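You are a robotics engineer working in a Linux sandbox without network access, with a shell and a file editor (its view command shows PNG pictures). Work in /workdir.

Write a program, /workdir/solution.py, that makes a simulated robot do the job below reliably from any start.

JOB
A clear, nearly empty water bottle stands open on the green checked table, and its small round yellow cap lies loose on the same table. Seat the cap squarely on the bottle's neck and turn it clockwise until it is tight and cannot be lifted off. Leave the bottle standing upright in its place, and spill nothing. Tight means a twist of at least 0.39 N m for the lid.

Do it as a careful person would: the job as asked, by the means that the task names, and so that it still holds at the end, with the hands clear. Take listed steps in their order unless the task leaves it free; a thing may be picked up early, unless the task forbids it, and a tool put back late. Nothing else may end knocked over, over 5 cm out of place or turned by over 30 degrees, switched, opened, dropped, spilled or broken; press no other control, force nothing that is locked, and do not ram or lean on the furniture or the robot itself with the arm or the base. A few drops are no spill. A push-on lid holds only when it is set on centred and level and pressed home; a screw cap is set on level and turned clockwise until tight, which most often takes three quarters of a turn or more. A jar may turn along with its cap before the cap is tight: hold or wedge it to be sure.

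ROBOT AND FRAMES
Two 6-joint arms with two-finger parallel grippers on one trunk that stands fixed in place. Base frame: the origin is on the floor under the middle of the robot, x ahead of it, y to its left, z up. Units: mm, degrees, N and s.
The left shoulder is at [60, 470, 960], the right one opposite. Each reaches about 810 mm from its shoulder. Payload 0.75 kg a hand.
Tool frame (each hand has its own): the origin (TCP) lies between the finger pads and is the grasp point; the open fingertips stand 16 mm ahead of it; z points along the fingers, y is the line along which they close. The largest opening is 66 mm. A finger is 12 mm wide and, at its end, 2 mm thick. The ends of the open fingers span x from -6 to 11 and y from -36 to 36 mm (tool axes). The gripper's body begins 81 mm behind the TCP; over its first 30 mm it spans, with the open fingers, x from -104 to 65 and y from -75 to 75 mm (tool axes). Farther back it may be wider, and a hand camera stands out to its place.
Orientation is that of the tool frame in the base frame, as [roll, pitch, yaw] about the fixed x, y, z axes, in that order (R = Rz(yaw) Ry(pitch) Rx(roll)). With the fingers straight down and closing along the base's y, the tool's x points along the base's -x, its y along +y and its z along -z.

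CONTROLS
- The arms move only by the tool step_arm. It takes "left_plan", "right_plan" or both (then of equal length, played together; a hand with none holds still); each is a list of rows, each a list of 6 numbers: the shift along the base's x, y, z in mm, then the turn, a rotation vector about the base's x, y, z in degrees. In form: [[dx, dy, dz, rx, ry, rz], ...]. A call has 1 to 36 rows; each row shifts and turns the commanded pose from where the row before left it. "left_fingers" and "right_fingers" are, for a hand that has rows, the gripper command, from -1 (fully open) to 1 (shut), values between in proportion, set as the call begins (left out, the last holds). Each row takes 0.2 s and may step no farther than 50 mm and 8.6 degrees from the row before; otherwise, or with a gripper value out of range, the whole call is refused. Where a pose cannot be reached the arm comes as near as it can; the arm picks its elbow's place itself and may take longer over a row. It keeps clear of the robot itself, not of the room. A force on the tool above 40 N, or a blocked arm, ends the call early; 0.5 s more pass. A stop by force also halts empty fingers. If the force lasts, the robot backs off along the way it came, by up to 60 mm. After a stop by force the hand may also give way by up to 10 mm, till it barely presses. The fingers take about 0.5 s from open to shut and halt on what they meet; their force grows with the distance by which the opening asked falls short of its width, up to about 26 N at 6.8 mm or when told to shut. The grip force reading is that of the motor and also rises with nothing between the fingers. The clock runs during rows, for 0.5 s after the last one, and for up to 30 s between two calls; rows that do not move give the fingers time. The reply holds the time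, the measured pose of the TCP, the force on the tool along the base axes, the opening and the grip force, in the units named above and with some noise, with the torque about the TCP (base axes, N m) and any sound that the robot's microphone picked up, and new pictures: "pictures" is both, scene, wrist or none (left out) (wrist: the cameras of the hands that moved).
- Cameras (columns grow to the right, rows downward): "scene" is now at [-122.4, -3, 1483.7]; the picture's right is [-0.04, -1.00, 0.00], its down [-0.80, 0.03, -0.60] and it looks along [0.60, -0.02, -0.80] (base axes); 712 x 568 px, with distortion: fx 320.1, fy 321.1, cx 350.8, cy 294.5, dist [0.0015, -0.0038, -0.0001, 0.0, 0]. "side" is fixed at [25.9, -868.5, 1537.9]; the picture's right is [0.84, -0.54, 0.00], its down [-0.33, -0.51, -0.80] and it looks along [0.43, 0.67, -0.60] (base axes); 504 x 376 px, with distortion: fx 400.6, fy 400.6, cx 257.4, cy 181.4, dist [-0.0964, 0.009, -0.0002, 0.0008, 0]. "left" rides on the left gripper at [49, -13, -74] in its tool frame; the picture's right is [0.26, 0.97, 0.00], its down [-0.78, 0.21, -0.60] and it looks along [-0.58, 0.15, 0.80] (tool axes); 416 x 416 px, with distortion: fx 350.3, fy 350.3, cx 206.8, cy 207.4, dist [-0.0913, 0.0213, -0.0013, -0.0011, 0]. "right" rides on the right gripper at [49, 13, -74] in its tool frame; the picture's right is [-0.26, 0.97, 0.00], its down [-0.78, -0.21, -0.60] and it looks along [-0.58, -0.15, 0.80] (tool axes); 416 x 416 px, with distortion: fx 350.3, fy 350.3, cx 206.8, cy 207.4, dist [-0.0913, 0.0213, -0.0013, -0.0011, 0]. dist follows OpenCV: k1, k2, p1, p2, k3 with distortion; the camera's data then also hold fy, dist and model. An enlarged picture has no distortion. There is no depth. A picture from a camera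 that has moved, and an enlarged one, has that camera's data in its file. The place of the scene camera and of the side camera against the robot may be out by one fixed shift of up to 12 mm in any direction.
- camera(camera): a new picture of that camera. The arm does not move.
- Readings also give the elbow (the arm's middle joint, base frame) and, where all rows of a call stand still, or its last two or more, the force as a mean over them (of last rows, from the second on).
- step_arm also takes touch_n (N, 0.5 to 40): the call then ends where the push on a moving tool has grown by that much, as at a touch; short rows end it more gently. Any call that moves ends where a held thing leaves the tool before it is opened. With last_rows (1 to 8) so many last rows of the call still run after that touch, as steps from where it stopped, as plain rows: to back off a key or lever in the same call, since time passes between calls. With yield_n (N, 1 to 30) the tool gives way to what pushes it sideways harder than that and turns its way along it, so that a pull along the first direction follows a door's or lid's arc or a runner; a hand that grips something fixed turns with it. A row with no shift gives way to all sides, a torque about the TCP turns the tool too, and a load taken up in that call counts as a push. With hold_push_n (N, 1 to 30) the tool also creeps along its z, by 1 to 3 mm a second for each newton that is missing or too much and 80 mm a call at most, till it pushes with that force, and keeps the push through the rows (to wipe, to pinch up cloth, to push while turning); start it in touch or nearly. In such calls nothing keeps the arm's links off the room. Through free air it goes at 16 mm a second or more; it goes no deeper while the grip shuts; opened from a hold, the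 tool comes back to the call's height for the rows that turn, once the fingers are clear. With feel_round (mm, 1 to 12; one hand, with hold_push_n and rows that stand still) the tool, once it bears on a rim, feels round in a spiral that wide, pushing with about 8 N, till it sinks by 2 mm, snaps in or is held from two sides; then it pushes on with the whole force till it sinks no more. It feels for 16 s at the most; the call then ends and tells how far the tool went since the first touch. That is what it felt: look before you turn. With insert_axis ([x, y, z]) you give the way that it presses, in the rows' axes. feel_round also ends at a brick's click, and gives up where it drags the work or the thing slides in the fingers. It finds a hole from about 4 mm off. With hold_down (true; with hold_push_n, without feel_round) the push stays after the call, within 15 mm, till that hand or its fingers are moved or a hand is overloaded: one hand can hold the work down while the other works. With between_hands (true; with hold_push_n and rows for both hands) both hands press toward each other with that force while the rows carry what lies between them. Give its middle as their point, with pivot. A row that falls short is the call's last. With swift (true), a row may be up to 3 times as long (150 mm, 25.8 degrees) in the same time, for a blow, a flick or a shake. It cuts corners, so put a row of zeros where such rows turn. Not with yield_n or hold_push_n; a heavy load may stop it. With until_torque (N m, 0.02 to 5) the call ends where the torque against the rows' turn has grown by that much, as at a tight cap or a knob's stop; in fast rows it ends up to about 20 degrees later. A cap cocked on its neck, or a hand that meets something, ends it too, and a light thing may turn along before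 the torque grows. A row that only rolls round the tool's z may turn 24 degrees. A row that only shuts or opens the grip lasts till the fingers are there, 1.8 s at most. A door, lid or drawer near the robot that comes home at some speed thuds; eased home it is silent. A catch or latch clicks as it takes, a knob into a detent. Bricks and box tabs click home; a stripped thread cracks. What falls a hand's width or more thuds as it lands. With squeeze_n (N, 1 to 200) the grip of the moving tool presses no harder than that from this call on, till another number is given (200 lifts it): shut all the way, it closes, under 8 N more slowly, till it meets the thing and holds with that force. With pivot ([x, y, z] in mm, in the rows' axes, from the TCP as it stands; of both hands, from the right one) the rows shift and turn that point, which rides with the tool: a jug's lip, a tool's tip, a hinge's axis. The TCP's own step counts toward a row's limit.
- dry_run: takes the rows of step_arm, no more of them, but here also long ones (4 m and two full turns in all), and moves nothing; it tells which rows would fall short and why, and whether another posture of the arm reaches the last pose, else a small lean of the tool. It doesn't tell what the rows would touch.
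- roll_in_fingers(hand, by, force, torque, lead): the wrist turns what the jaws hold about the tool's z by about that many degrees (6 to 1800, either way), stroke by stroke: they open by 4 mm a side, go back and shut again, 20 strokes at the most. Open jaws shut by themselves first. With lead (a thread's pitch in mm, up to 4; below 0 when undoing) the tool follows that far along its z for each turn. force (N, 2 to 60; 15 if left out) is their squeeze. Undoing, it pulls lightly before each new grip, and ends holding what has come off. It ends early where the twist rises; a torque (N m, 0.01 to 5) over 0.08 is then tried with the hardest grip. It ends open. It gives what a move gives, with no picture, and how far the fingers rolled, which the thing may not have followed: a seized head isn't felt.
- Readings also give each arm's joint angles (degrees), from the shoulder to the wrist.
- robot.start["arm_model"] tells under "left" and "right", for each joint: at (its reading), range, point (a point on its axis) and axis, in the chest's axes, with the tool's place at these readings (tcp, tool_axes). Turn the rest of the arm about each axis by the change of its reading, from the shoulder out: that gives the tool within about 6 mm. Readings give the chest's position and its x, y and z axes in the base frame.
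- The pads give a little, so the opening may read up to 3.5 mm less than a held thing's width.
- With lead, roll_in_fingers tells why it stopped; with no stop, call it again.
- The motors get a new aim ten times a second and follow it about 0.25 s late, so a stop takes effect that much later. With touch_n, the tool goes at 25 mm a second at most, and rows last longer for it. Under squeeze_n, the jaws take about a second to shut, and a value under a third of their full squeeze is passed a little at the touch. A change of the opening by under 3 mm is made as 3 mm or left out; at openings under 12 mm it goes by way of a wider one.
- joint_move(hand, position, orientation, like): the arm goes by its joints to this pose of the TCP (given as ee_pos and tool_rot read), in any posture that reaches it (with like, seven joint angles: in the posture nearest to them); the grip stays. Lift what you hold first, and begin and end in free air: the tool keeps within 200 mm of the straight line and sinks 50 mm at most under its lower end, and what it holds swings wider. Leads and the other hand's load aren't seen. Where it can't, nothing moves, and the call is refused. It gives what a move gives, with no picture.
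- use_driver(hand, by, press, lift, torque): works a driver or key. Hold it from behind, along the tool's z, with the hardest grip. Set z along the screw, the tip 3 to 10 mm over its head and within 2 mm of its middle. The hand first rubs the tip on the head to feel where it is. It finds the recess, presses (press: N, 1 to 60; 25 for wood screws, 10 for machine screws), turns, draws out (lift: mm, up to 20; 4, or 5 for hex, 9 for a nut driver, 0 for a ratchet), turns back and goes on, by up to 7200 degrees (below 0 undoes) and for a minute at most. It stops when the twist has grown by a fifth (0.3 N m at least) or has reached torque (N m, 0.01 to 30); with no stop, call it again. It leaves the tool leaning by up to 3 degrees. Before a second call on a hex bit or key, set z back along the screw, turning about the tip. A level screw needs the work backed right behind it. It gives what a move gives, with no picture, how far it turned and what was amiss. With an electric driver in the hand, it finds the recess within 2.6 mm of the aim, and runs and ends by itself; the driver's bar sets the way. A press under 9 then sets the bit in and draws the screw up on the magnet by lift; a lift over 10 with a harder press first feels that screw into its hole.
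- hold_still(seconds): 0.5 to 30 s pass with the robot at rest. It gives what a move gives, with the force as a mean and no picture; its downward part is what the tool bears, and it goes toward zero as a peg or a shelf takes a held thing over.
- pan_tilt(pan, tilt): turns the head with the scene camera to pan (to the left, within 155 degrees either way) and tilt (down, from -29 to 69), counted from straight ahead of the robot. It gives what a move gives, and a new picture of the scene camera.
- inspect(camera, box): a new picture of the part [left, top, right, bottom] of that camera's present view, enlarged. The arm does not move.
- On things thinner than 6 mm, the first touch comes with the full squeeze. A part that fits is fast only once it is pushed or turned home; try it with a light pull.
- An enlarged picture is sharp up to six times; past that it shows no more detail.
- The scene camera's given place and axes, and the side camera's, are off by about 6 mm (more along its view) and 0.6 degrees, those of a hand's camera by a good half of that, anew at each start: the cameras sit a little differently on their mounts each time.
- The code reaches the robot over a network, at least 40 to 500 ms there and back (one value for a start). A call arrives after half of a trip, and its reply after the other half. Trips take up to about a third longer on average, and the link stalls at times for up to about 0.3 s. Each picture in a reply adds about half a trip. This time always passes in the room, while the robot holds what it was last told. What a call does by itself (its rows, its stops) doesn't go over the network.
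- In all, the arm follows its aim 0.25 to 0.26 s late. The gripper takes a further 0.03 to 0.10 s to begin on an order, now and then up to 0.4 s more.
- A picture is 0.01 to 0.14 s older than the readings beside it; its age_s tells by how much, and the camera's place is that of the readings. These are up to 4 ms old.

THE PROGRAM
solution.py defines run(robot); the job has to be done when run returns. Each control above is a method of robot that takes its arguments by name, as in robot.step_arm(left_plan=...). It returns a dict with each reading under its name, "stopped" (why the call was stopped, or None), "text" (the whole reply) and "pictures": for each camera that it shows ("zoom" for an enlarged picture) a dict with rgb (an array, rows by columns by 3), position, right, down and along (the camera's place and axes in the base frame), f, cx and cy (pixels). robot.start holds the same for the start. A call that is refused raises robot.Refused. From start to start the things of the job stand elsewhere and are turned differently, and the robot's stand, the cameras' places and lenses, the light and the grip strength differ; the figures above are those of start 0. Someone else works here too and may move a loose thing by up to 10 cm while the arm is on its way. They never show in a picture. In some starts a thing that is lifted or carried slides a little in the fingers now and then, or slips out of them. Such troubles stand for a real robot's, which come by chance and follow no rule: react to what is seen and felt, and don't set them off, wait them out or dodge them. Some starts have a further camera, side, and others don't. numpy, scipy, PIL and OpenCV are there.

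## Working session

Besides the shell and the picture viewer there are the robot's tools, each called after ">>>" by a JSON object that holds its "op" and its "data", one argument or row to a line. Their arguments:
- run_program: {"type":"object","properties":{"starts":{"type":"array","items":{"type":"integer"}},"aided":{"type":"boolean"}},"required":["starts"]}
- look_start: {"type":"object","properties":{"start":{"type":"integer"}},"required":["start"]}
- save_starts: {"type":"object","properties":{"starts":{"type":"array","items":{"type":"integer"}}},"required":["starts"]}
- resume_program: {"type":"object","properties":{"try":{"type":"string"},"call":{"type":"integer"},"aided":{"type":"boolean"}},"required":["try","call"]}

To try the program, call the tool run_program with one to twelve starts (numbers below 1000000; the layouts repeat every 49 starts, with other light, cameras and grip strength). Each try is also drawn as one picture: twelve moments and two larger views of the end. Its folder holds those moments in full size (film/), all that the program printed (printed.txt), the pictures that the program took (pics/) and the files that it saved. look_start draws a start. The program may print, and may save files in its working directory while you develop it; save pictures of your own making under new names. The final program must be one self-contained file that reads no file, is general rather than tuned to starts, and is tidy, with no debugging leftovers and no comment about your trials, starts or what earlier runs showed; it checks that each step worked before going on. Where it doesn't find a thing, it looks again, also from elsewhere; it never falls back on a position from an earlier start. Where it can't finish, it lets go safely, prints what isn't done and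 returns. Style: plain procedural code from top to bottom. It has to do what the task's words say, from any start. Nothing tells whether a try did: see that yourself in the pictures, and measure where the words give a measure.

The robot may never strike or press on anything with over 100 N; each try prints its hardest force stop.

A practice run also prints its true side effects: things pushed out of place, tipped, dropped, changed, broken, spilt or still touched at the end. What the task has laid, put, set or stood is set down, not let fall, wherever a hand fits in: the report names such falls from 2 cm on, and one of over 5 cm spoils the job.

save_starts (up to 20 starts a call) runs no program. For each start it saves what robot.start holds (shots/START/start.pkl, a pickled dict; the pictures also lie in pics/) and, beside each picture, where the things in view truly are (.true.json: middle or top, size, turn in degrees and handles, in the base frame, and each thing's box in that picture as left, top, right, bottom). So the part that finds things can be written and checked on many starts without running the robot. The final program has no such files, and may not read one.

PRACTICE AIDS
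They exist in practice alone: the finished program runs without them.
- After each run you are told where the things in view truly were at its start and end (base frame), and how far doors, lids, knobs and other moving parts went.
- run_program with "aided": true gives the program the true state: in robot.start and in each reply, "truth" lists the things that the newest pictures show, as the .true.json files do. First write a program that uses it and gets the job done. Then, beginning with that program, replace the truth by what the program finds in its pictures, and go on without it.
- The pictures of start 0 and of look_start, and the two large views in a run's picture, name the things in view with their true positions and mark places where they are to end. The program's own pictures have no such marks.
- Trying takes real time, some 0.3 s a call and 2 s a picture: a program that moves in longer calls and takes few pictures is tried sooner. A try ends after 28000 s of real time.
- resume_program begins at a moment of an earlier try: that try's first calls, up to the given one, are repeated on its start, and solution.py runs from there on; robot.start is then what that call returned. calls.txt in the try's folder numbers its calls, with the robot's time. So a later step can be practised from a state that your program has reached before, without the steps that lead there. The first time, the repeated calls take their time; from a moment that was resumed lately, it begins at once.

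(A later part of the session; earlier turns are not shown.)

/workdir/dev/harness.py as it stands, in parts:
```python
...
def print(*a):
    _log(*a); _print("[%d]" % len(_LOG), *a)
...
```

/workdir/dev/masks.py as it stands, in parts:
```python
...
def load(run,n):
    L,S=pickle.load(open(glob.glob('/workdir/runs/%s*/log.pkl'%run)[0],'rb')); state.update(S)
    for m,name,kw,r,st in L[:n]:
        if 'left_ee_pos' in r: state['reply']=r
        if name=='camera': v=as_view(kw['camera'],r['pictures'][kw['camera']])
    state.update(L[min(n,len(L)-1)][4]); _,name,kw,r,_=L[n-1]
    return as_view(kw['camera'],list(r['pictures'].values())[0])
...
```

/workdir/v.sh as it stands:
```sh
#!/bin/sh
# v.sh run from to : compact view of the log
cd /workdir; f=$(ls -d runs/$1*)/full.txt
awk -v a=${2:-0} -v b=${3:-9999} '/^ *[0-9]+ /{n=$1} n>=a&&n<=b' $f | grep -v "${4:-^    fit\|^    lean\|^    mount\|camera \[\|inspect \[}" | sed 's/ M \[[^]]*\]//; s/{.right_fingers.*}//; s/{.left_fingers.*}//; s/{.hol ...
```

```bash
cd /workdir && python3 dev/sum.py 030 | cut -c1-520; grep -n "passed its limit" runs/030_start121/full.txt | cut -c1-60
```

```text
030_start10 grip [33.9, 33.7] skew [-6.  1.] tilt 5 lift 33.0  
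    (-4.5,3.2,36,t-16,s0.4) (-2.0,2.3,26,t1,s0.8) (-0.6,1.7,26,t1,s0.8) (0.2,2.1,26,t1,s0.8) (-0.2,0.6,24,t1,s0.8) S-0.1 T55 T110 T165 T220 T254 -.05 .36 .4 .49 .52 .56 .6 P-0.1
030_start116 grip [33.6, 33.7] skew [-7. 10.] tilt 3 lift 32.0  
    (-4.1,3.4,27,t-1,s0.8) (-1.2,1.8,26,t-1,s0.9) (-0.4,1.3,23,t-1,s0.9) S3.7 S-0.2 T57 T112 T166 T221 T256 .15 .53 .48 .36 .55 .46 .64 P5.1
030_start117 grip [29.5, 29.7] skew [-25.   4.] tilt 3 lift 33.0  
    (-1.2,2.5,29,t-0,s0.8) (-1.2,2.9,25,t-0,s0.8) (-0.4,1.5,25,t-0,s0.7) S3.2 S-0.2 T55 T110 T165 T220 T256 .02 .44 .51 .58 P-0.1
030_start118 grip [32.7, 32.8] skew [-3.  9.] tilt 5 lift 31.0  
    (-2.4,5.2,37,t-15,s0.3) (-0.7,1.9,26,t-1,s0.7) (-0.9,-0.4,26,t-1,s0.8) (-0.6,3.1,23,t-1,s0.7) (0.4,1.6,26,t-1,s0.8) (-0.7,0.1,25,t-1,s0.7) (0.0,0.4,26,t-1,s0.8) S6.2 S6.2 S6.5 (-1.0,0.6,23,t-1,s0.8) (0.7,2.1,24,t-1,s0.8) (1.0,0.2,24,t-1,s0.8) (-0.7,1.2,24,t-1,s0.8) S0.6 T56 T110 T165 T220 T256 -.08 .45 .56 .64 P4.9
030_start119 grip [30.5, 30.8] skew [ 8. -4.] tilt 2 lift 35.0  
    (-1.3,3.2,30,t3,s0.6) (-1.9,3.5,26,t-0,s0.7) (-1.5,2.2,25,t-0,s0.7) (0.1,-0.3,23,t-0,s0.7) (-1.3,1.2,26,t-0,s0.7) (-0.1,1.5,24,t-0,s0.7) S0.6 T55 T110 T164 T219 T256 -.13 .39 .44 .41 .48 .51 .52 .59 P0.3
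030_start120 grip [31.6, 31.5] skew [-12.  10.] tilt 2 lift 32.0  
    (-8.6,0.3,36,t-2,s0.4) (-1.5,2.5,27,t1,s0.7) (-0.5,2.2,24,t1,s0.7) (-1.0,1.3,25,t1,s0.8) (-0.5,0.7,25,t1,s0.7) S1.0 T55 T110 T165 T220 T255 .22 .39 .45 .42 .51 .56 .59 P-0.1
030_start121 grip [29.7, 29.7] skew [-37.  15.] tilt 5 lift 32.0 ['94:stopped in row 4 (right hand): the force on the tool passed its limit '] 
    (-1.1,3.1,32,t2,s0.6) (-1.3,3.1,27,t-0,s0.8) (-0.7,0.8,26,t-0,s0.8) S-0.5 T56 T111 T165 T220 T256 -.05 .46 .54 .46 .48 .45 .49 P-0.4
030_start122 grip [33.7, 33.6] skew [-15.   6.] tilt 3 lift 34.0  
    (-2.2,0.9,30,t0,s0.9) (-3.0,0.4,25,t0,s0.9) (-0.2,1.1,24,t0,s0.9) S-0.2 T55 T110 T164 T220 T254 .12 .32 .38 .43 .47 .49 .49 .58 P0.3
030_start123 grip [33.8, 33.8] skew [ -2. -11.] tilt 3 lift 29.0  
    (-0.6,1.7,28,t-1,s0.8) (-1.0,1.3,27,t-1,s0.8) (-0.0,1.5,26,t-1,s0.8) S0.0 T55 T110 T166 T222 T255 .15 .43 .5 .55 .54 .49 .47 .59 P0.2
030_start124 grip [33.8, 33.9] skew [-8.  8.] tilt 5 lift 36.0  
    (-0.6,3.1,32,t0,s0.8) (-1.2,3.5,28,t0,s0.8) (-0.9,2.1,26,t0,s0.8) (0.1,0.8,26,t0,s0.8) S-0.0 T55 T111 T164 T220 T254 .21 .44 .4 .4 .46 .49 .53 .55 .64 P-0.3
030_start125 grip [31.9, 31.9] skew [-24.   6.] tilt 4 lift 35.0  
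    (-1.6,1.9,30,t-0,s0.8) (-1.3,2.1,26,t-0,s0.7) (-0.6,1.2,24,t-0,s0.8) S1.0 T56 T111 T165 T220 T256 .03 .46 .47 .38 .47 .55 .56 .65 P0.3
030_start126 grip [33.6, 33.7] skew [-2. -1.] tilt 2 lift 31.0  
    (-2.8,3.0,31,t0,s0.5) (-2.6,2.7,26,t0,s0.7) (-1.9,1.4,24,t0,s0.7) (0.2,1.5,25,t0,s0.7) (-1.1,-0.1,23,t1,s0.7) (-0.7,2.7,25,t0,s0.7) (-0.7,0.9,24,t0,s0.8) S-0.6 T55 T110 T165 T220 T254 .19 .45 .48 .56 .61 P-0.1
142: 94 150.8 R [405.1, -128.7, 944.0] q7 27.6 F [0.1, 1.2, 
```

```bash
cd /workdir && ./v.sh 030_start121 84 98 | cut -c1-230; grep -B2 -A2 "pull" runs/030_start116/full.txt runs/030_start118/full.txt | cut -d- -f2- | sed 's/ M \[[^]]*\]//; s/  */ /g' | cut -c1-170; python3 - <<'E'
import pickle
for run in ('030_start116','030_start118'):
    L,S=pickle.load(open('/workdir/runs/%s/log.pkl'%run,'rb'))
    for i,(n,name,kw,r,st) in enumerate(L):
        if name=='step_arm' and kw.get('left_plan',[[0]*6])[0][:3]==[0,0,3.0]:
            for j in (i-1,i,i+1): print(run,L[j][3]['left_ee_pos'],L[j][3]['right_ee_pos'],L[j][3]['left_opening'],L[j][3]['right_opening'])
E
```

```text
 85 135.4 R [402.9,-130.1,952.4] q7 30.8 F [-9.6,-1.1,5.7] op 24.3/28.5 | bottle [417,-133,857] y0 t1 | lid [450,100,756] y-90 t0
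 86 137.0 R [403.0,-129.8,952.2] q7 30.9 F [-8.8,-3.1,11.5] op 24.3/29.2 | bottle [417,-133,857] y1 t1 | lid [450,100,756] y-90 t0
 87 138.7 R [403.4,-129.9,952.1] q7 30.9 F [3.0,3.5,12.5] op 24.3/29.4 | bottle [417,-133,857] y0 t1 | lid [450,100,756] y-90 t0
 88 140.2 R [405.4,-130.3,952.2] q7 30.4 F [7.3,2.6,14.1] op 24.3/28.7 | bottle [418,-133,857] y0 t1 | lid [450,100,756] y-90 t0
 89 141.8 R [403.9,-130.2,951.5] q7 30.5 F [4.1,3.6,17.4] op 24.0/29.1 | bottle [418,-133,857] y0 t1 | lid [450,100,756] y-90 t0
Carrying the bottle again: the bottle has slid in the fingers
 90 143.4 R [403.9,-130.3,951.2] q7 29.7 F [-1.5,2.6,23.9] op 24.0/29.4 | bottle [418,-133,857] y0 t1 | lid [450,100,756] y-90 t0
 91 145.2 R [404.1,-130.4,949.7] q7 28.8 F [-6.0,-0.2,27.6] op 23.7/29.4 | bottle [418,-134,857] y-1 t1 | lid [450,100,756] y-90 t0
 92 147.1 R [404.4,-130.4,947.9] q7 28.2 F [-10.4,-1.4,30.8] op 23.4/28.9 | bottle [418,-134,857] y-1 t1 | lid [450,100,756] y-90 t0
 93 148.9 R [405.1,-130.1,946.9] q7 27.6 F [-12.8,-2.3,36.0] op 23.4/28.7 | bottle [419,-134,857] y-1 t1 | lid [450,100,756] y-90 t0
 94 150.8 R [405.1,-128.7,944.0] q7 27.6 F [0.1,1.2,0.6] op 23.0/28.9 stopped in row 4 (right hand): the force on the tool passed its limit at 40 N (the readings are from after the | bottle [420,-135,
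 95 152.2 R [405.1,-128.7,944.0] q7 27.6 F [0.3,0.6,-0.1] op 23.0/28.5 | bottle [420,-135,857] y-1 t1 | lid [450,100,756] y-90 t0
 96 154.4 R [404.8,-128.8,943.8] q7 27.6 F [-1.6,0.6,0.3] op 65.9/0.1 | bottle [419,-133,856] y-1 t0 | lid [450,100,756] y-90 t0
 97 156.3 R [404.9,-128.8,943.8] q7 27.6 F [-1.6,0.5,-0.4] op 65.9/0.0 | bottle [419,-133,856] y-1 t0 | lid [450,100,756] y-90 t0
 98 159.1 R [396.7,-217.5,942.0] q7 25.3 F [10.8,2.7,-11.1] op 65.9/0.1 | bottle [419,-133,856] y-1 t0 | lid [450,100,756] y-90 t0
172 257.2 L [422.0, 142.3, 974.8] q7 -64.2 F [-6.8, 5.0, 0.1] op 30.4/33.0 | bottle [424, 146, 857] y-88.0 t0 | lid [425, 146, 960] y40.0 t0
173 259.8 L [421.7, 142.9, 988.1] q7 -64.1 F [-16.5, 15.1, -15.3] op 30.4/33.0 | bottle [423, 148, 870] y-89.0 t1 | lid [424, 147, 974] y40.0 t1
runs/030_start116/full.txt: pull 5.1
174 262.4 L [424.1, 141.0, 976.6] q7 -64.6 F [10.5, -6.2, 8.4] op 30.4/32.3 | bottle [426, 145, 859] y-89.0 t0 | lid [427, 145, 962] y40.0 t0
The cap is tight, with 0.59 N m.
-
218 305.6 L [421.1, 147.3, 971.6] q7 -57.4 F [-3.9, 1.3, 1.1] op 30.6/32.2 | bottle [422, 150, 857] y144.0 t0 | lid [422, 150, 960] y48.0 t0
219 308.7 L [420.1, 148.4, 985.3] q7 -57.9 F [-14.0, 12.2, -13.9] op 30.6/32.0 | bottle [421, 152, 870] y143.0 t1 | lid [421, 151, 974] y48.0 t1
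runs/030_start118/full.txt: pull 4.9
220 311.8 L [422.1, 147.8, 973.7] q7 -58.1 F [8.6, -7.9, 5.9] op 30.6/32.6 | bottle [424, 150, 859] y143.0 t0 | lid [423, 150, 962] y48.0 t0
The cap is tight, with 0.60 N m.
030_start116 [422.0, 142.3, 974.8] [417.4, 146.0, 889.2] 30.4 52.5
030_start116 [421.7, 142.9, 988.1] [416.4, 147.4, 897.4] 30.4 55.9
030_start116 [424.1, 141.0, 976.6] [419.9, 144.8, 886.2] 30.4 55.7
030_start118 [421.1, 147.3, 971.6] [422.4, 149.0, 900.3] 30.6 50.2
030_start118 [420.1, 148.4, 985.3] [421.0, 150.6, 909.1] 30.6 53.6
030_start118 [422.1, 147.8, 973.7] [423.6, 149.1, 901.8] 30.6 50.7
```

```bash
cd /workdir && wc -l dev/core.py dev/job.py dev/harness.py && cat dev/core.py
```

```text
  490 dev/core.py
  539 dev/job.py
   42 dev/harness.py
 1071 total
"""Screw the loose yellow cap onto the open water bottle."""

import cv2
import numpy as np
from scipy import ndimage
from scipy.optimize import least_squares
from scipy.spatial.transform import Rotation

# The things of the job (mm). Shapes are stacks of circles: (radius, height above the middle).
# The bottle is clear, so it is found by the yellow ring on its neck.
TABLE_Z = 750.0
CAP_Z = TABLE_Z + 6.5
RING_Z = TABLE_Z + 199.0
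CAP = ((15.6, -6.5), (15.6, 5.0), (14.4, 6.5))
RING = ((15.7, -2.2), (15.7, 2.0))
CAPPED = ((15.7, -2.2), (15.6, 16.2), (14.4, 17.7))
CAP_ON_RIM = 20.5
CAP_ON_THREAD = 14.0
TIGHT = 0.39

# Where the ring and the cap lie in the hands (tool axes), and places on the table (x, y).
NECK_GRIP = np.array([17.0, 0.0, 4.0])
CAP_GRIP = np.array([1.5, 0.0, 12.0])
WORK_SPOT = np.array([425.0, 140.0])
WORK_YAW = 75.0
CAP_SPOT = np.array([420.0, 370.0])
CARRY_HEIGHT = 22.0
# Where the cap waits over the ring: a little toward the left shoulder, since the arm reaches outward as it sinks.
HOVER = np.array([-0.3, 1.0, CAP_ON_RIM + 4.0])

# The robot (mm, degrees).
SHOULDER = {"left": np.array([60.0, 470.0, 960.0]), "right": np.array([60.0, -470.0, 960.0])}
UPPER_ARM = np.array([60.0, 0.0, 300.0])
FOREARM = 300.0
HAND = 199.75
FINGER_CORNERS = np.array([[8.5, -33.3, 16.0], [8.5, 33.3, 16.0]])
FRICTION_BAND = np.array([0.2, 0.85, 0.45, 0.3, 0.25, 0.35])
CREEP_TIME = 20.0
UP = np.array([0.0, 0.0, 1.0])
STILL = [0.0] * 6

state = {}


class Setback(Exception):
    """A step did not work, but it can be tried again."""


class CannotFinish(Exception):
    """A step failed in a way that trying again does not mend."""


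# ---------------------------------------------------------------- geometry

def turn(vector):
    """Rotation matrix of a rotation vector in degrees."""
    return Rotation.from_rotvec(vector, degrees=True).as_matrix()


def turn_vector(matrix):
    return Rotation.from_matrix(matrix).as_rotvec(degrees=True)


def fingers_down(yaw, tilt=0.0):
    """Tool axes with the fingers down, leaning outward by tilt; the camera looks toward yaw."""
    return turn([0, 0, yaw]) @ turn([0, 180.0 - tilt, 0])


def fingers_level(yaw, rise=0.0):
    """Tool axes with the fingers pointing toward yaw and upward by rise, and the camera on top."""
    return turn([0, 0, yaw]) @ turn([0, -rise, 0]) @ np.array([[0.0, 0, 1], [0, -1, 0], [1, 0, 0]])


def tool_pose(hand, joints):
    upper = turn([0, 0, joints[0]]) @ turn([0, joints[1], 0])
    fore = upper @ turn([0, joints[2], 0])
    axes = fore @ Rotation.from_euler("ZYZ", joints[3:], degrees=True).as_matrix()
    return SHOULDER[hand] + upper @ UPPER_ARM + fore[:, 2] * FOREARM + axes[:, 2] * HAND, axes


def wrist_reach(hand, position, axes):
    return np.linalg.norm(position - HAND * axes[:, 2] - SHOULDER[hand])


def joint_angles(hand, position, axes):
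    """The six joint angles of a tool pose, signed as on the right arm."""
    wrist = position - HAND * axes[:, 2] - SHOULDER[hand]
    upper = np.linalg.norm(UPPER_ARM)
    span = min(np.linalg.norm(wrist), upper + FOREARM - 0.01)
    crank = np.arctan2(UPPER_ARM[0], UPPER_ARM[2])
    at_shoulder = np.arccos((upper ** 2 + span ** 2 - FOREARM ** 2) / (2 * upper * span))
    at_elbow = np.arccos((upper ** 2 + FOREARM ** 2 - span ** 2) / (2 * upper * FOREARM))
    arm = np.degrees([np.arctan2(wrist[1], wrist[0]),
                      np.arctan2(np.hypot(*wrist[:2]), wrist[2]) - at_shoulder - crank,
                      np.pi - at_elbow + crank])
    fore = turn([0, 0, arm[0]]) @ turn([0, arm[1] + arm[2], 0])
    return np.r_[arm, Rotation.from_matrix(fore.T @ axes).as_euler("ZYZ", degrees=True)]


# ---------------------------------------------------------------- moving

def call(control, **arguments):
    state["reply"] = getattr(state["robot"], control)(**arguments)
    return state["reply"]


def reading(hand, name):
    return state["reply"][hand + "_" + name]


def read_pose(hand):
    axes = Rotation.from_euler("xyz", reading(hand, "tool_rot"), degrees=True).as_matrix()
    return np.array(reading(hand, "ee_pos"), float), axes


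def pose(hand):
    """The TCP as it is read, with the axes that the tool truly has."""
    position, axes = read_pose(hand)
    return position, state["lean"][hand] @ axes


def step(hand, rows, fingers=None, **options):
    if fingers is not None:
        options[hand + "_fingers"] = float(fingers)
    return call("step_arm", **{hand + "_plan": [[float(v) for v in row] for row in rows]}, **options)


def joint_rows(hand, changes):
    """The rows that change the joints' aims by these angles, one after the other, and then rest."""
    joints = joint_angles(hand, *read_pose(hand))
    poses = [tool_pose(hand, joints + total) for total in np.cumsum([np.zeros(6), *changes], axis=0)]
    return [np.r_[new[0] - old[0], turn_vector(new[1] @ old[1].T)] for old, new in zip(poses, poses[1:])] + [STILL] * 2


def lead_of(hand):
    """How far each joint's aim is ahead of the joint. Joints at rest creep up to their aims."""
    lead, since = state["lead"][hand]
    return lead * np.exp((since - state["reply"]["clock"]) / CREEP_TIME)


def move(hand, position, axes, pace=30.0):
    """Go straight to a pose, leading each joint by its friction band. Tells why it stopped early."""
    start, start_axes = read_pose(hand)
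    shift, swing = position - start, turn_vector(state["lean"][hand].T @ axes @ start_axes.T)
    count = int(np.clip(np.ceil(max(np.linalg.norm(shift) / pace, np.linalg.norm(swing) / 6.0)), 1, 33))
    joints, lead, changes = joint_angles(hand, start, start_axes), lead_of(hand), []
    for share in np.arange(1, count + 1) / count:
        onward = joint_angles(hand, start + share * shift, turn(share * swing) @ start_axes)
        new_lead = np.clip(lead + 4.0 * (onward - joints), -FRICTION_BAND, FRICTION_BAND)
        changes.append(onward - joints + new_lead - lead)
        joints, lead = onward, new_lead
    stopped = step(hand, joint_rows(hand, changes))["stopped"]
    lead = np.clip(lead + joints - joint_angles(hand, *read_pose(hand)), -FRICTION_BAND, FRICTION_BAND)
    state["lead"][hand] = (np.zeros(6) if stopped else lead, state["reply"]["clock"])
    return stopped


def go(hand, position, axes, within=12.0, pace=30.0):
    """Move through free air and trim until the readings are within that many mm of the pose."""
    for _ in range(5):
        stopped = move(hand, position, axes, pace)
        if stopped:
            raise Setback("the %s arm was %s" % (hand, stopped))
        now, now_axes = pose(hand)
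        miss = np.linalg.norm((position - now) * [1.0, 1.0, 0.7])
        if miss < within and np.linalg.norm(turn_vector(axes @ now_axes.T)) < 0.6 + 0.4 * within:
            return
    if miss > 15.0:
        raise Setback("the %s hand does not reach %s" % (hand, np.round(position)))


def bear_down(hand, share):
    """Take the lead off the joints but for a push downward, so that the hand does not creep up."""
    lead = share * FRICTION_BAND * [0, 1, 1, 0, 0, 0]
    step(hand, joint_rows(hand, [(lead - lead_of(hand)) / 4.0] * 4))
    state["lead"][hand] = (lead, state["reply"]["clock"])


def set_fingers(hand, opening):
    step(hand, [STILL] * 5, fingers=1.0 - opening / 33.0)
    return reading(hand, "opening")


# ---------------------------------------------------------------- seeing

def snap(camera):
    return state["robot"].camera(camera=camera)["pictures"][camera]


def enlarge(camera, view, points, least):
    """A new, enlarged view of the part of a camera's view that holds these points."""
    pixels = project(view, points)
    size = np.array(view["rgb"].shape[1::-1])
    half = np.minimum(max(np.ptp(pixels, axis=0).max(), least) * size / size[1], size) / 2.0
    middle = np.clip((pixels.min(axis=0) + pixels.max(axis=0)) / 2.0, half, size - half)
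    box = [int(v) for v in np.r_[middle - half, middle + half]]
    return as_view(camera, state["robot"].inspect(camera=camera, box=box)["pictures"]["zoom"])


def as_view(camera, picture):
    """A picture with its colours balanced and, for a hand camera, its calibrated place and axes."""
    place = np.array(picture["position"], float)
    axes = Rotation.from_matrix(np.column_stack([picture[k] for k in ("right", "down", "along")])).as_matrix()
    if camera in SHOULDER:
        tcp, tool = read_pose(camera)
        place = tcp + state["lean"][camera] @ (place - tcp + tool @ state["mount"][camera])
        axes = state["lean"][camera] @ axes
    lens = np.array([[picture["f"], 0, picture["cx"]], [0, picture.get("fy", picture["f"]), picture["cy"]], [0, 0, 1]])
    rgb = picture["rgb"].astype(np.float32)
    if "dist" in picture:
        darkest = cv2.blur(rgb, (3, 3)).min(axis=2)
        white = np.median(rgb[darkest >= np.percentile(darkest, 96)], axis=0)
        state["gain"][camera] = (150.0 / np.maximum(white, 1.0)).astype(np.float32)
    return {"rgb": rgb * state["gain"][camera], "place": place, "axes": axes, "lens": lens,
            "dist": np.array(picture.get("dist", np.zeros(5)), float)}


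def project(view, points):
    local = (np.atleast_2d(points) - view["place"]) @ view["axes"]
    flat = local[:, :2] / np.maximum(local[:, 2:], 1.0)
    square = np.sum(flat ** 2, axis=1, keepdims=True)
    k1, k2, p1, p2 = view["dist"][:4]
    flat = flat * (1 + k1 * square + k2 * square ** 2 + 2 * flat @ [[p2], [p1]]) + square * [p2, p1]
    return flat * np.diag(view["lens"])[:2] + view["lens"][:2, 2]


def rays(view, pixels):
    flat = cv2.undistortPoints(np.array(pixels, float).reshape(-1, 1, 2), view["lens"], view["dist"])[:, 0]
    directions = np.c_[flat, np.ones(len(flat))] @ view["axes"].T
    return directions / np.linalg.norm(directions, axis=1, keepdims=True)


def on_level(view, pixels, height):
    """Where the rays of these pixels meet a level plane."""
    directions = rays(view, pixels)
    return view["place"] + directions * (height - view["place"][2]) / np.minimum(directions[:, 2:], -0.02)


def colours(rgb):
    return cv2.split(cv2.GaussianBlur(rgb, (0, 0), 0.8) + 3.0)


def cloth_pattern(rgb):
    """How green each pixel is, and which pixels may show the cloth."""
    red, green, blue = colours(rgb)
    pattern = np.log(green / red)
    usable = (green > 0.4 * np.percentile(green, 90)) & (blue > 0.85 * red) & (pattern > -0.15)
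    near = np.ones((25, 25), np.uint8)
    usable &= cv2.dilate(cv2.GaussianBlur(pattern * usable, (0, 0), 2), near, iterations=2) > 0.28
    return pattern, cv2.erode(usable.astype(np.uint8), np.ones((3, 3), np.uint8)) > 0


def map_cloth(view):
    """The cloth's checks as seen from straight above (2 mm a cell), blurred and sharp, with slopes."""
    x, y = np.mgrid[100:1000:2.0, -600:600:2.0]
    pixels = project(view, np.c_[x.ravel(), y.ravel(), np.full(x.size, TABLE_Z)]).astype(np.float32)
    pattern, usable = cloth_pattern(cv2.remap(view["rgb"], pixels.reshape(*x.shape, 2), None, cv2.INTER_LINEAR))
    weight = usable.astype(np.float32)
    layers = {}
    for name, blur in (("blurred", 3.5), ("sharp", 0.8)):
        layer = cv2.GaussianBlur(pattern * weight, (0, 0), blur) / (cv2.GaussianBlur(weight, (0, 0), blur) + 1e-3)
        layers[name] = np.dstack([layer, *np.gradient(layer, 2.0), weight])
    return layers


def cloth_at(points, layer):
    cells = ((points[None, :, 1::-1] - [-600.0, 100.0]) / 2.0).astype(np.float32)
    return cv2.remap(state["cloth"][layer], cells, None, cv2.INTER_LINEAR)[0]


def align_to_cloth(place, directions, seen, spread):
    """Shift and turn a camera until its rays meet the map's checks, from a small patch outward."""
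    swing, agreement = np.eye(3), 0.0
    for radius in np.repeat([55, 80, 120, 180, 260, 900, 1000], 5):
        chosen = spread < radius
        ray = directions[chosen] @ swing.T
        offsets = ray * (TABLE_Z - place[2]) / np.minimum(ray[:, 2:], -0.05)
        cloth = cloth_at(place + offsets, "sharp" if radius == 1000 else "blurred")
        on = cloth[:, 3] > 0.9
        if on.sum() < 50:
            return 0.0, place, swing
        cloth, ray, offsets, value = cloth[on], ray[on], offsets[on], seen[chosen][on]
        scale = cloth[:, 0].std() + 1e-6
        error = (cloth[:, 0] - cloth[:, 0].mean()) / scale - (value - value.mean()) / (value.std() + 1e-6)
        slope = np.c_[cloth[:, 1:3], -np.sum(cloth[:, 1:3] * ray[:, :2], axis=1) / ray[:, 2]] / scale
        jacobian = np.c_[slope, np.radians(np.cross(offsets, slope))]
        weighted = jacobian.T / (1 + (error / 0.7) ** 2)
        change = -np.linalg.solve(weighted @ jacobian + np.diag([0.05] * 3 + [2.0] * 3), weighted @ error)
        place, swing = place + change[:3], turn(change[3:]) @ swing
        agreement = np.mean(abs(error) < 0.6)
    return agreement, place, swing


def calibrate_lean(hand, picture):
    """Find the hand's true tilt and yaw from the checks that its camera sees. Tells its true height."""
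    view = as_view(hand, picture)
    pattern, usable = cloth_pattern(view["rgb"])
    pixels = np.argwhere(usable[2::5, 2::5])[:, ::-1] * 5 + 2
    if len(pixels) < 400:
        return None
    directions = rays(view, pixels)
    points = on_level(view, pixels, TABLE_Z)
    keep = (directions[:, 2] < -0.36) & (cloth_at(points, "sharp")[:, 3] > 0.9)
    if keep.sum() < 400:
        return None
    directions, points, seen = directions[keep], points[keep], pattern[pixels[keep, 1], pixels[keep, 0]]
    shifts = np.mgrid[-32:33:4.0, -32:33:4.0, 0:1].reshape(3, -1).T
    results = []
    for seed in points[np.linspace(0, len(points) - 1, 7).astype(int)[1:-1]]:
        spread = np.linalg.norm(points - seed, axis=1)
        patch = spread < 55
        value = seen[patch] - seen[patch].mean()
        shift = max(shifts, key=lambda s: value @ cloth_at(points[patch] + s, "blurred")[:, 0])
        results.append(align_to_cloth(view["place"] + shift, directions, seen, spread))
    agreement, place, swing = max(results, key=lambda result: result[0])
    lean = swing @ state["lean"][hand]
    note("lean", hand, np.round([r[0] for r in results], 2), turn_vector(lean), place - view["place"], len(seen))
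    if agreement < 0.6 or np.linalg.norm(turn_vector(lean)) > 18.0:
        return None
    state["lean"][hand] = lean
    tcp = read_pose(hand)[0]
    return place[2] + (swing @ (tcp - view["place"]))[2]


def calibrate_mount(hand, picture):
    """Find where the camera sits on the hand from the corners of the open fingertips."""
    view = as_view(hand, picture)
    tcp, axes = pose(hand)
    brightness = np.maximum(cv2.GaussianBlur(view["rgb"][..., 1], (0, 0), 0.8), state["brightest"][hand])
    state["brightest"][hand] = brightness
    corners = []
    for corner in FINGER_CORNERS:
        outward = [1.0, -np.sign(corner[1]), 1.0]
        expected, beyond = project(view, tcp + np.array([corner, corner + outward]) @ axes.T)
        left, top = np.round(expected).astype(int) - 40
        patch = brightness[top:top + 80, left:left + 80]
        labels = ndimage.label(patch < 0.6 * np.percentile(patch, 4) + 0.4 * np.percentile(patch, 65))[0]
        if not labels.any():
            return False
        finger = np.argwhere(labels == 1 + np.argmax(np.bincount(labels.ravel())[1:]))[:, ::-1] + [left, top]
        ahead = finger @ (beyond - expected) / np.linalg.norm(beyond - expected)
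        corners.append(finger[ahead > ahead.max() - 1.5].mean(axis=0))
    fit = least_squares(lambda shift: (project(view, tcp + (FINGER_CORNERS - shift) @ axes.T) - corners).ravel(),
                        np.zeros(3))
    note("mount", hand, state["mount"][hand] + fit.x, fit.fun)
    if abs(fit.fun).max() > 2.5 or np.linalg.norm(state["mount"][hand] + fit.x) > 16.0:
        return False
    state["mount"][hand] = state["mount"][hand] + fit.x
    return True


def yellow_blobs(rgb, grain):
    """The pixels of each yellow patch, without threads that are thinner than twice grain pixels."""
    red, green, blue = colours(rgb)
    hue = (green - blue) / np.maximum(red - blue, 1.0)
    coloured = (red - blue > 0.3 * (red + blue)) & (red - blue > 20)
    yellow = coloured & (hue > 0.45) & (hue < 0.88)
    core = ndimage.distance_transform_edt(yellow & (hue > 0.52) & (hue < 0.8)) > grain
    # Where orange things meet green ones, their colours blend to yellow.
    orange, margin = ndimage.binary_opening(coloured & (hue < 0.42), np.ones((3, 3))), 2.6 * grain + 1.0
    if orange.any():
        core &= ndimage.distance_transform_edt(~orange) > margin + 1.0
    if not core.any():
        return []
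    labels, count = ndimage.label(ndimage.distance_transform_edt(~core) <= margin)
    return [np.argwhere(yellow & (labels == k + 1))[:, ::-1] for k in range(count)]


def pixels_per_mm(view, point):
    return view["lens"][0, 0] / np.linalg.norm(point - view["place"])


def large_blobs(view, point):
    scale = pixels_per_mm(view, point)
    return [blob for blob in yellow_blobs(view["rgb"], 0.6 * scale) if len(blob) > 25 * scale ** 2]


def shape_points(shape, radius_scale=1.0):
    angles = np.linspace(0, 2 * np.pi, 72, endpoint=False)
    circle = np.c_[np.cos(angles), np.sin(angles), 0 * angles]
    return radius_scale * np.vstack([radius * circle + height * UP for radius, height in shape])


def outline(view, blob, point, part):
    """How far a blob reaches in each direction of the picture. Part 1 is the top, -1 the foot, 0 all."""
    angles = np.linspace(0, 2 * np.pi, 72, endpoint=False)
    sides = np.array([np.cos(angles), np.sin(angles)])
    upward = np.diff(project(view, [point, point + UP]), axis=0)[0]
    sides = sides[:, part * upward @ sides > -0.2 * np.linalg.norm(upward)]
    reach = blob @ sides
    rim = blob[reach.argmax(axis=0)]
    whole = np.all((rim > 1) & (rim < np.array(view["rgb"].shape[1::-1]) - 2), axis=1)
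    return {"view": view, "sides": sides[:, whole], "reach": reach.max(axis=0)[whole] + 0.2,
            "tolerance": 0.5 + 0.25 * pixels_per_mm(view, point)}


def misfit(edge, points):
    return (np.max(project(edge["view"], points) @ edge["sides"], axis=0) - edge["reach"]) / edge["tolerance"]


def robust_fit(errors, start):
    rough = least_squares(errors, start, loss="soft_l1").x
    return least_squares(errors, rough, loss="cauchy")


def sighting(view, shape, guess, within, part=0):
    """The place of a yellow thing of this shape, within that many mm of the guess, or None."""
    points, found = shape_points(shape), []
    for blob in large_blobs(view, guess):
        filled = len(blob) / max(cv2.contourArea(cv2.convexHull(blob.astype(np.int32))), 1.0)
        start = view["place"] + np.linalg.norm(guess - view["place"]) * rays(view, [blob.mean(axis=0)])[0]
        # The far side of the ring is seen through the neck, which shifts it.
        edge = outline(view, blob, start, -1 if shape is RING else part)
        if (filled < 0.78) != (shape is RING) or np.linalg.norm(start - guess) > within + 15 or len(edge["reach"]) < 25:
            continue
        fit = robust_fit(lambda shift: misfit(edge, start + shift + points), np.zeros(3))
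        middle, share = start + fit.x, np.sum(abs(fit.fun) < 1.5) / max(len(fit.fun), 40)
        note("fit", {CAP: "cap", RING: "ring", CAPPED: "capped"}[shape], len(blob), round(filled, 2), middle, round(share, 2))
        if share > 0.6 and np.linalg.norm(middle - guess) < within and abs(middle[2] - guess[2]) < 45:
            found.append(middle)
    return min(found, key=lambda middle: np.linalg.norm(middle - guess), default=None)


def look(hand, shape, guess, within, part=0):
    """Calibrate a hand camera anew, then find a thing with it and measure it in an enlarged picture."""
    picture = snap(hand)
    if reading(hand, "opening") > 64.0:
        calibrate_mount(hand, picture)
    calibrate_lean(hand, picture)
    view = as_view(hand, picture)
    wide = enlarge(hand, view, guess + shape_points(RING, 1.2 + within / 22.0), 70)
    rough = sighting(wide, shape, guess, within, part)
    if rough is None or (within < 30.0 and np.linalg.norm(rough - guess) < 6.0):
        return rough
    fine = sighting(enlarge(hand, view, rough + shape_points(shape, 1.5), 70), shape, rough, 30.0, part)
    return rough if fine is None else fine


def search(camera, shape, height):
    """Look over the table for a thing whose middle is at this height. Gives its rough place or None."""
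    whole = view = as_view(camera, snap(camera))
    if camera == "scene":
        view = enlarge(camera, whole, [[x, y, TABLE_Z] for x in (230, 900) for y in (-330, 330)], 100)
        if "cloth" not in state:
            state["cloth"] = map_cloth(view)
    guesses = [on_level(view, [blob.mean(axis=0)], height)[0] for blob in yellow_blobs(view["rgb"], 1.0)]
    for guess in sorted(guesses, key=lambda place: np.hypot(place[0] - 450, place[1])):
        if np.hypot(guess[0] - 450, guess[1]) < 430:
            close = enlarge(camera, whole, [guess], 95)
            middle = sighting(close, shape, guess, 70.0)
            if middle is not None:
                return on_level(close, project(close, middle), height)[0]
    return None


def cap_and_ring(camera, ring, guess, part):
    """Tell the cap from the ring below it, even where they touch. Gives the ring and the cap's edge, or None."""
    view = enlarge(camera, as_view(camera, snap(camera)), ring + guess / 2 + shape_points(RING, 1.8), 95)
    scale = pixels_per_mm(view, ring)
    centre, between = project(view, [ring, ring + guess / 2])
    blobs = [blob for blob in large_blobs(view, ring) if np.linalg.norm(blob.mean(axis=0) - between) < 35 * scale]
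    upward = project(view, ring + UP)[0] - centre
    upward /= np.linalg.norm(upward) * scale
    foot = [blob[(blob - centre) @ upward < 4.0] for blob in blobs]
    top = [blob[(blob - centre) @ upward > 10.0] for blob in blobs if np.max((blob - centre) @ upward) > 16.0]
    if not top or sum(map(len, foot)) < 15 * scale ** 2:
        return None
    edge, points = outline(view, np.vstack(foot), ring, -1), shape_points(RING)
    fit = robust_fit(lambda shift: np.r_[misfit(edge, ring + shift + points), shift / 10.0], np.zeros(3))
    note("fit neck", camera, fit.x, round(np.mean(abs(fit.fun) < 1.5), 2))
    edge = outline(view, np.vstack(top), ring + guess, part)
    return (ring + fit.x, edge) if len(edge["reach"]) >= 15 else None


def cap_over_neck(ring_by_head, guess):
    """The held cap's offset from the ring and its tilt, from the right hand and the head, or None."""
    sights = [cap_and_ring("right", state["ring"], guess, -1), cap_and_ring("scene", ring_by_head, guess, 1)]
    if None in sights:
        return None
    hinge, points = pose("left")[1][:, 1], shape_points(CAP)

    def errors(offset, tilt):
        placed = offset + points @ turn(tilt * hinge).T
        return np.concatenate([misfit(edge, ring + placed) for ring, edge in sights] + [[tilt / 10.0]])

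    level = least_squares(lambda offset: errors(offset, 0.0), guess, loss="soft_l1").x
    fit = least_squares(lambda values: errors(values[:3], values[3]), np.r_[level, 0.0], loss="cauchy",
                        bounds=(np.r_[level - 6.0, -20.0], np.r_[level + 6.0, 20.0]))
    note("cap over neck", np.round(fit.x, 2).tolist(), "share", round(np.mean(abs(fit.fun) < 1.5), 2), len(fit.fun))
    return (fit.x[:3], fit.x[3] * hinge) if np.mean(abs(fit.fun) < 1.5) > 0.45 else None
```

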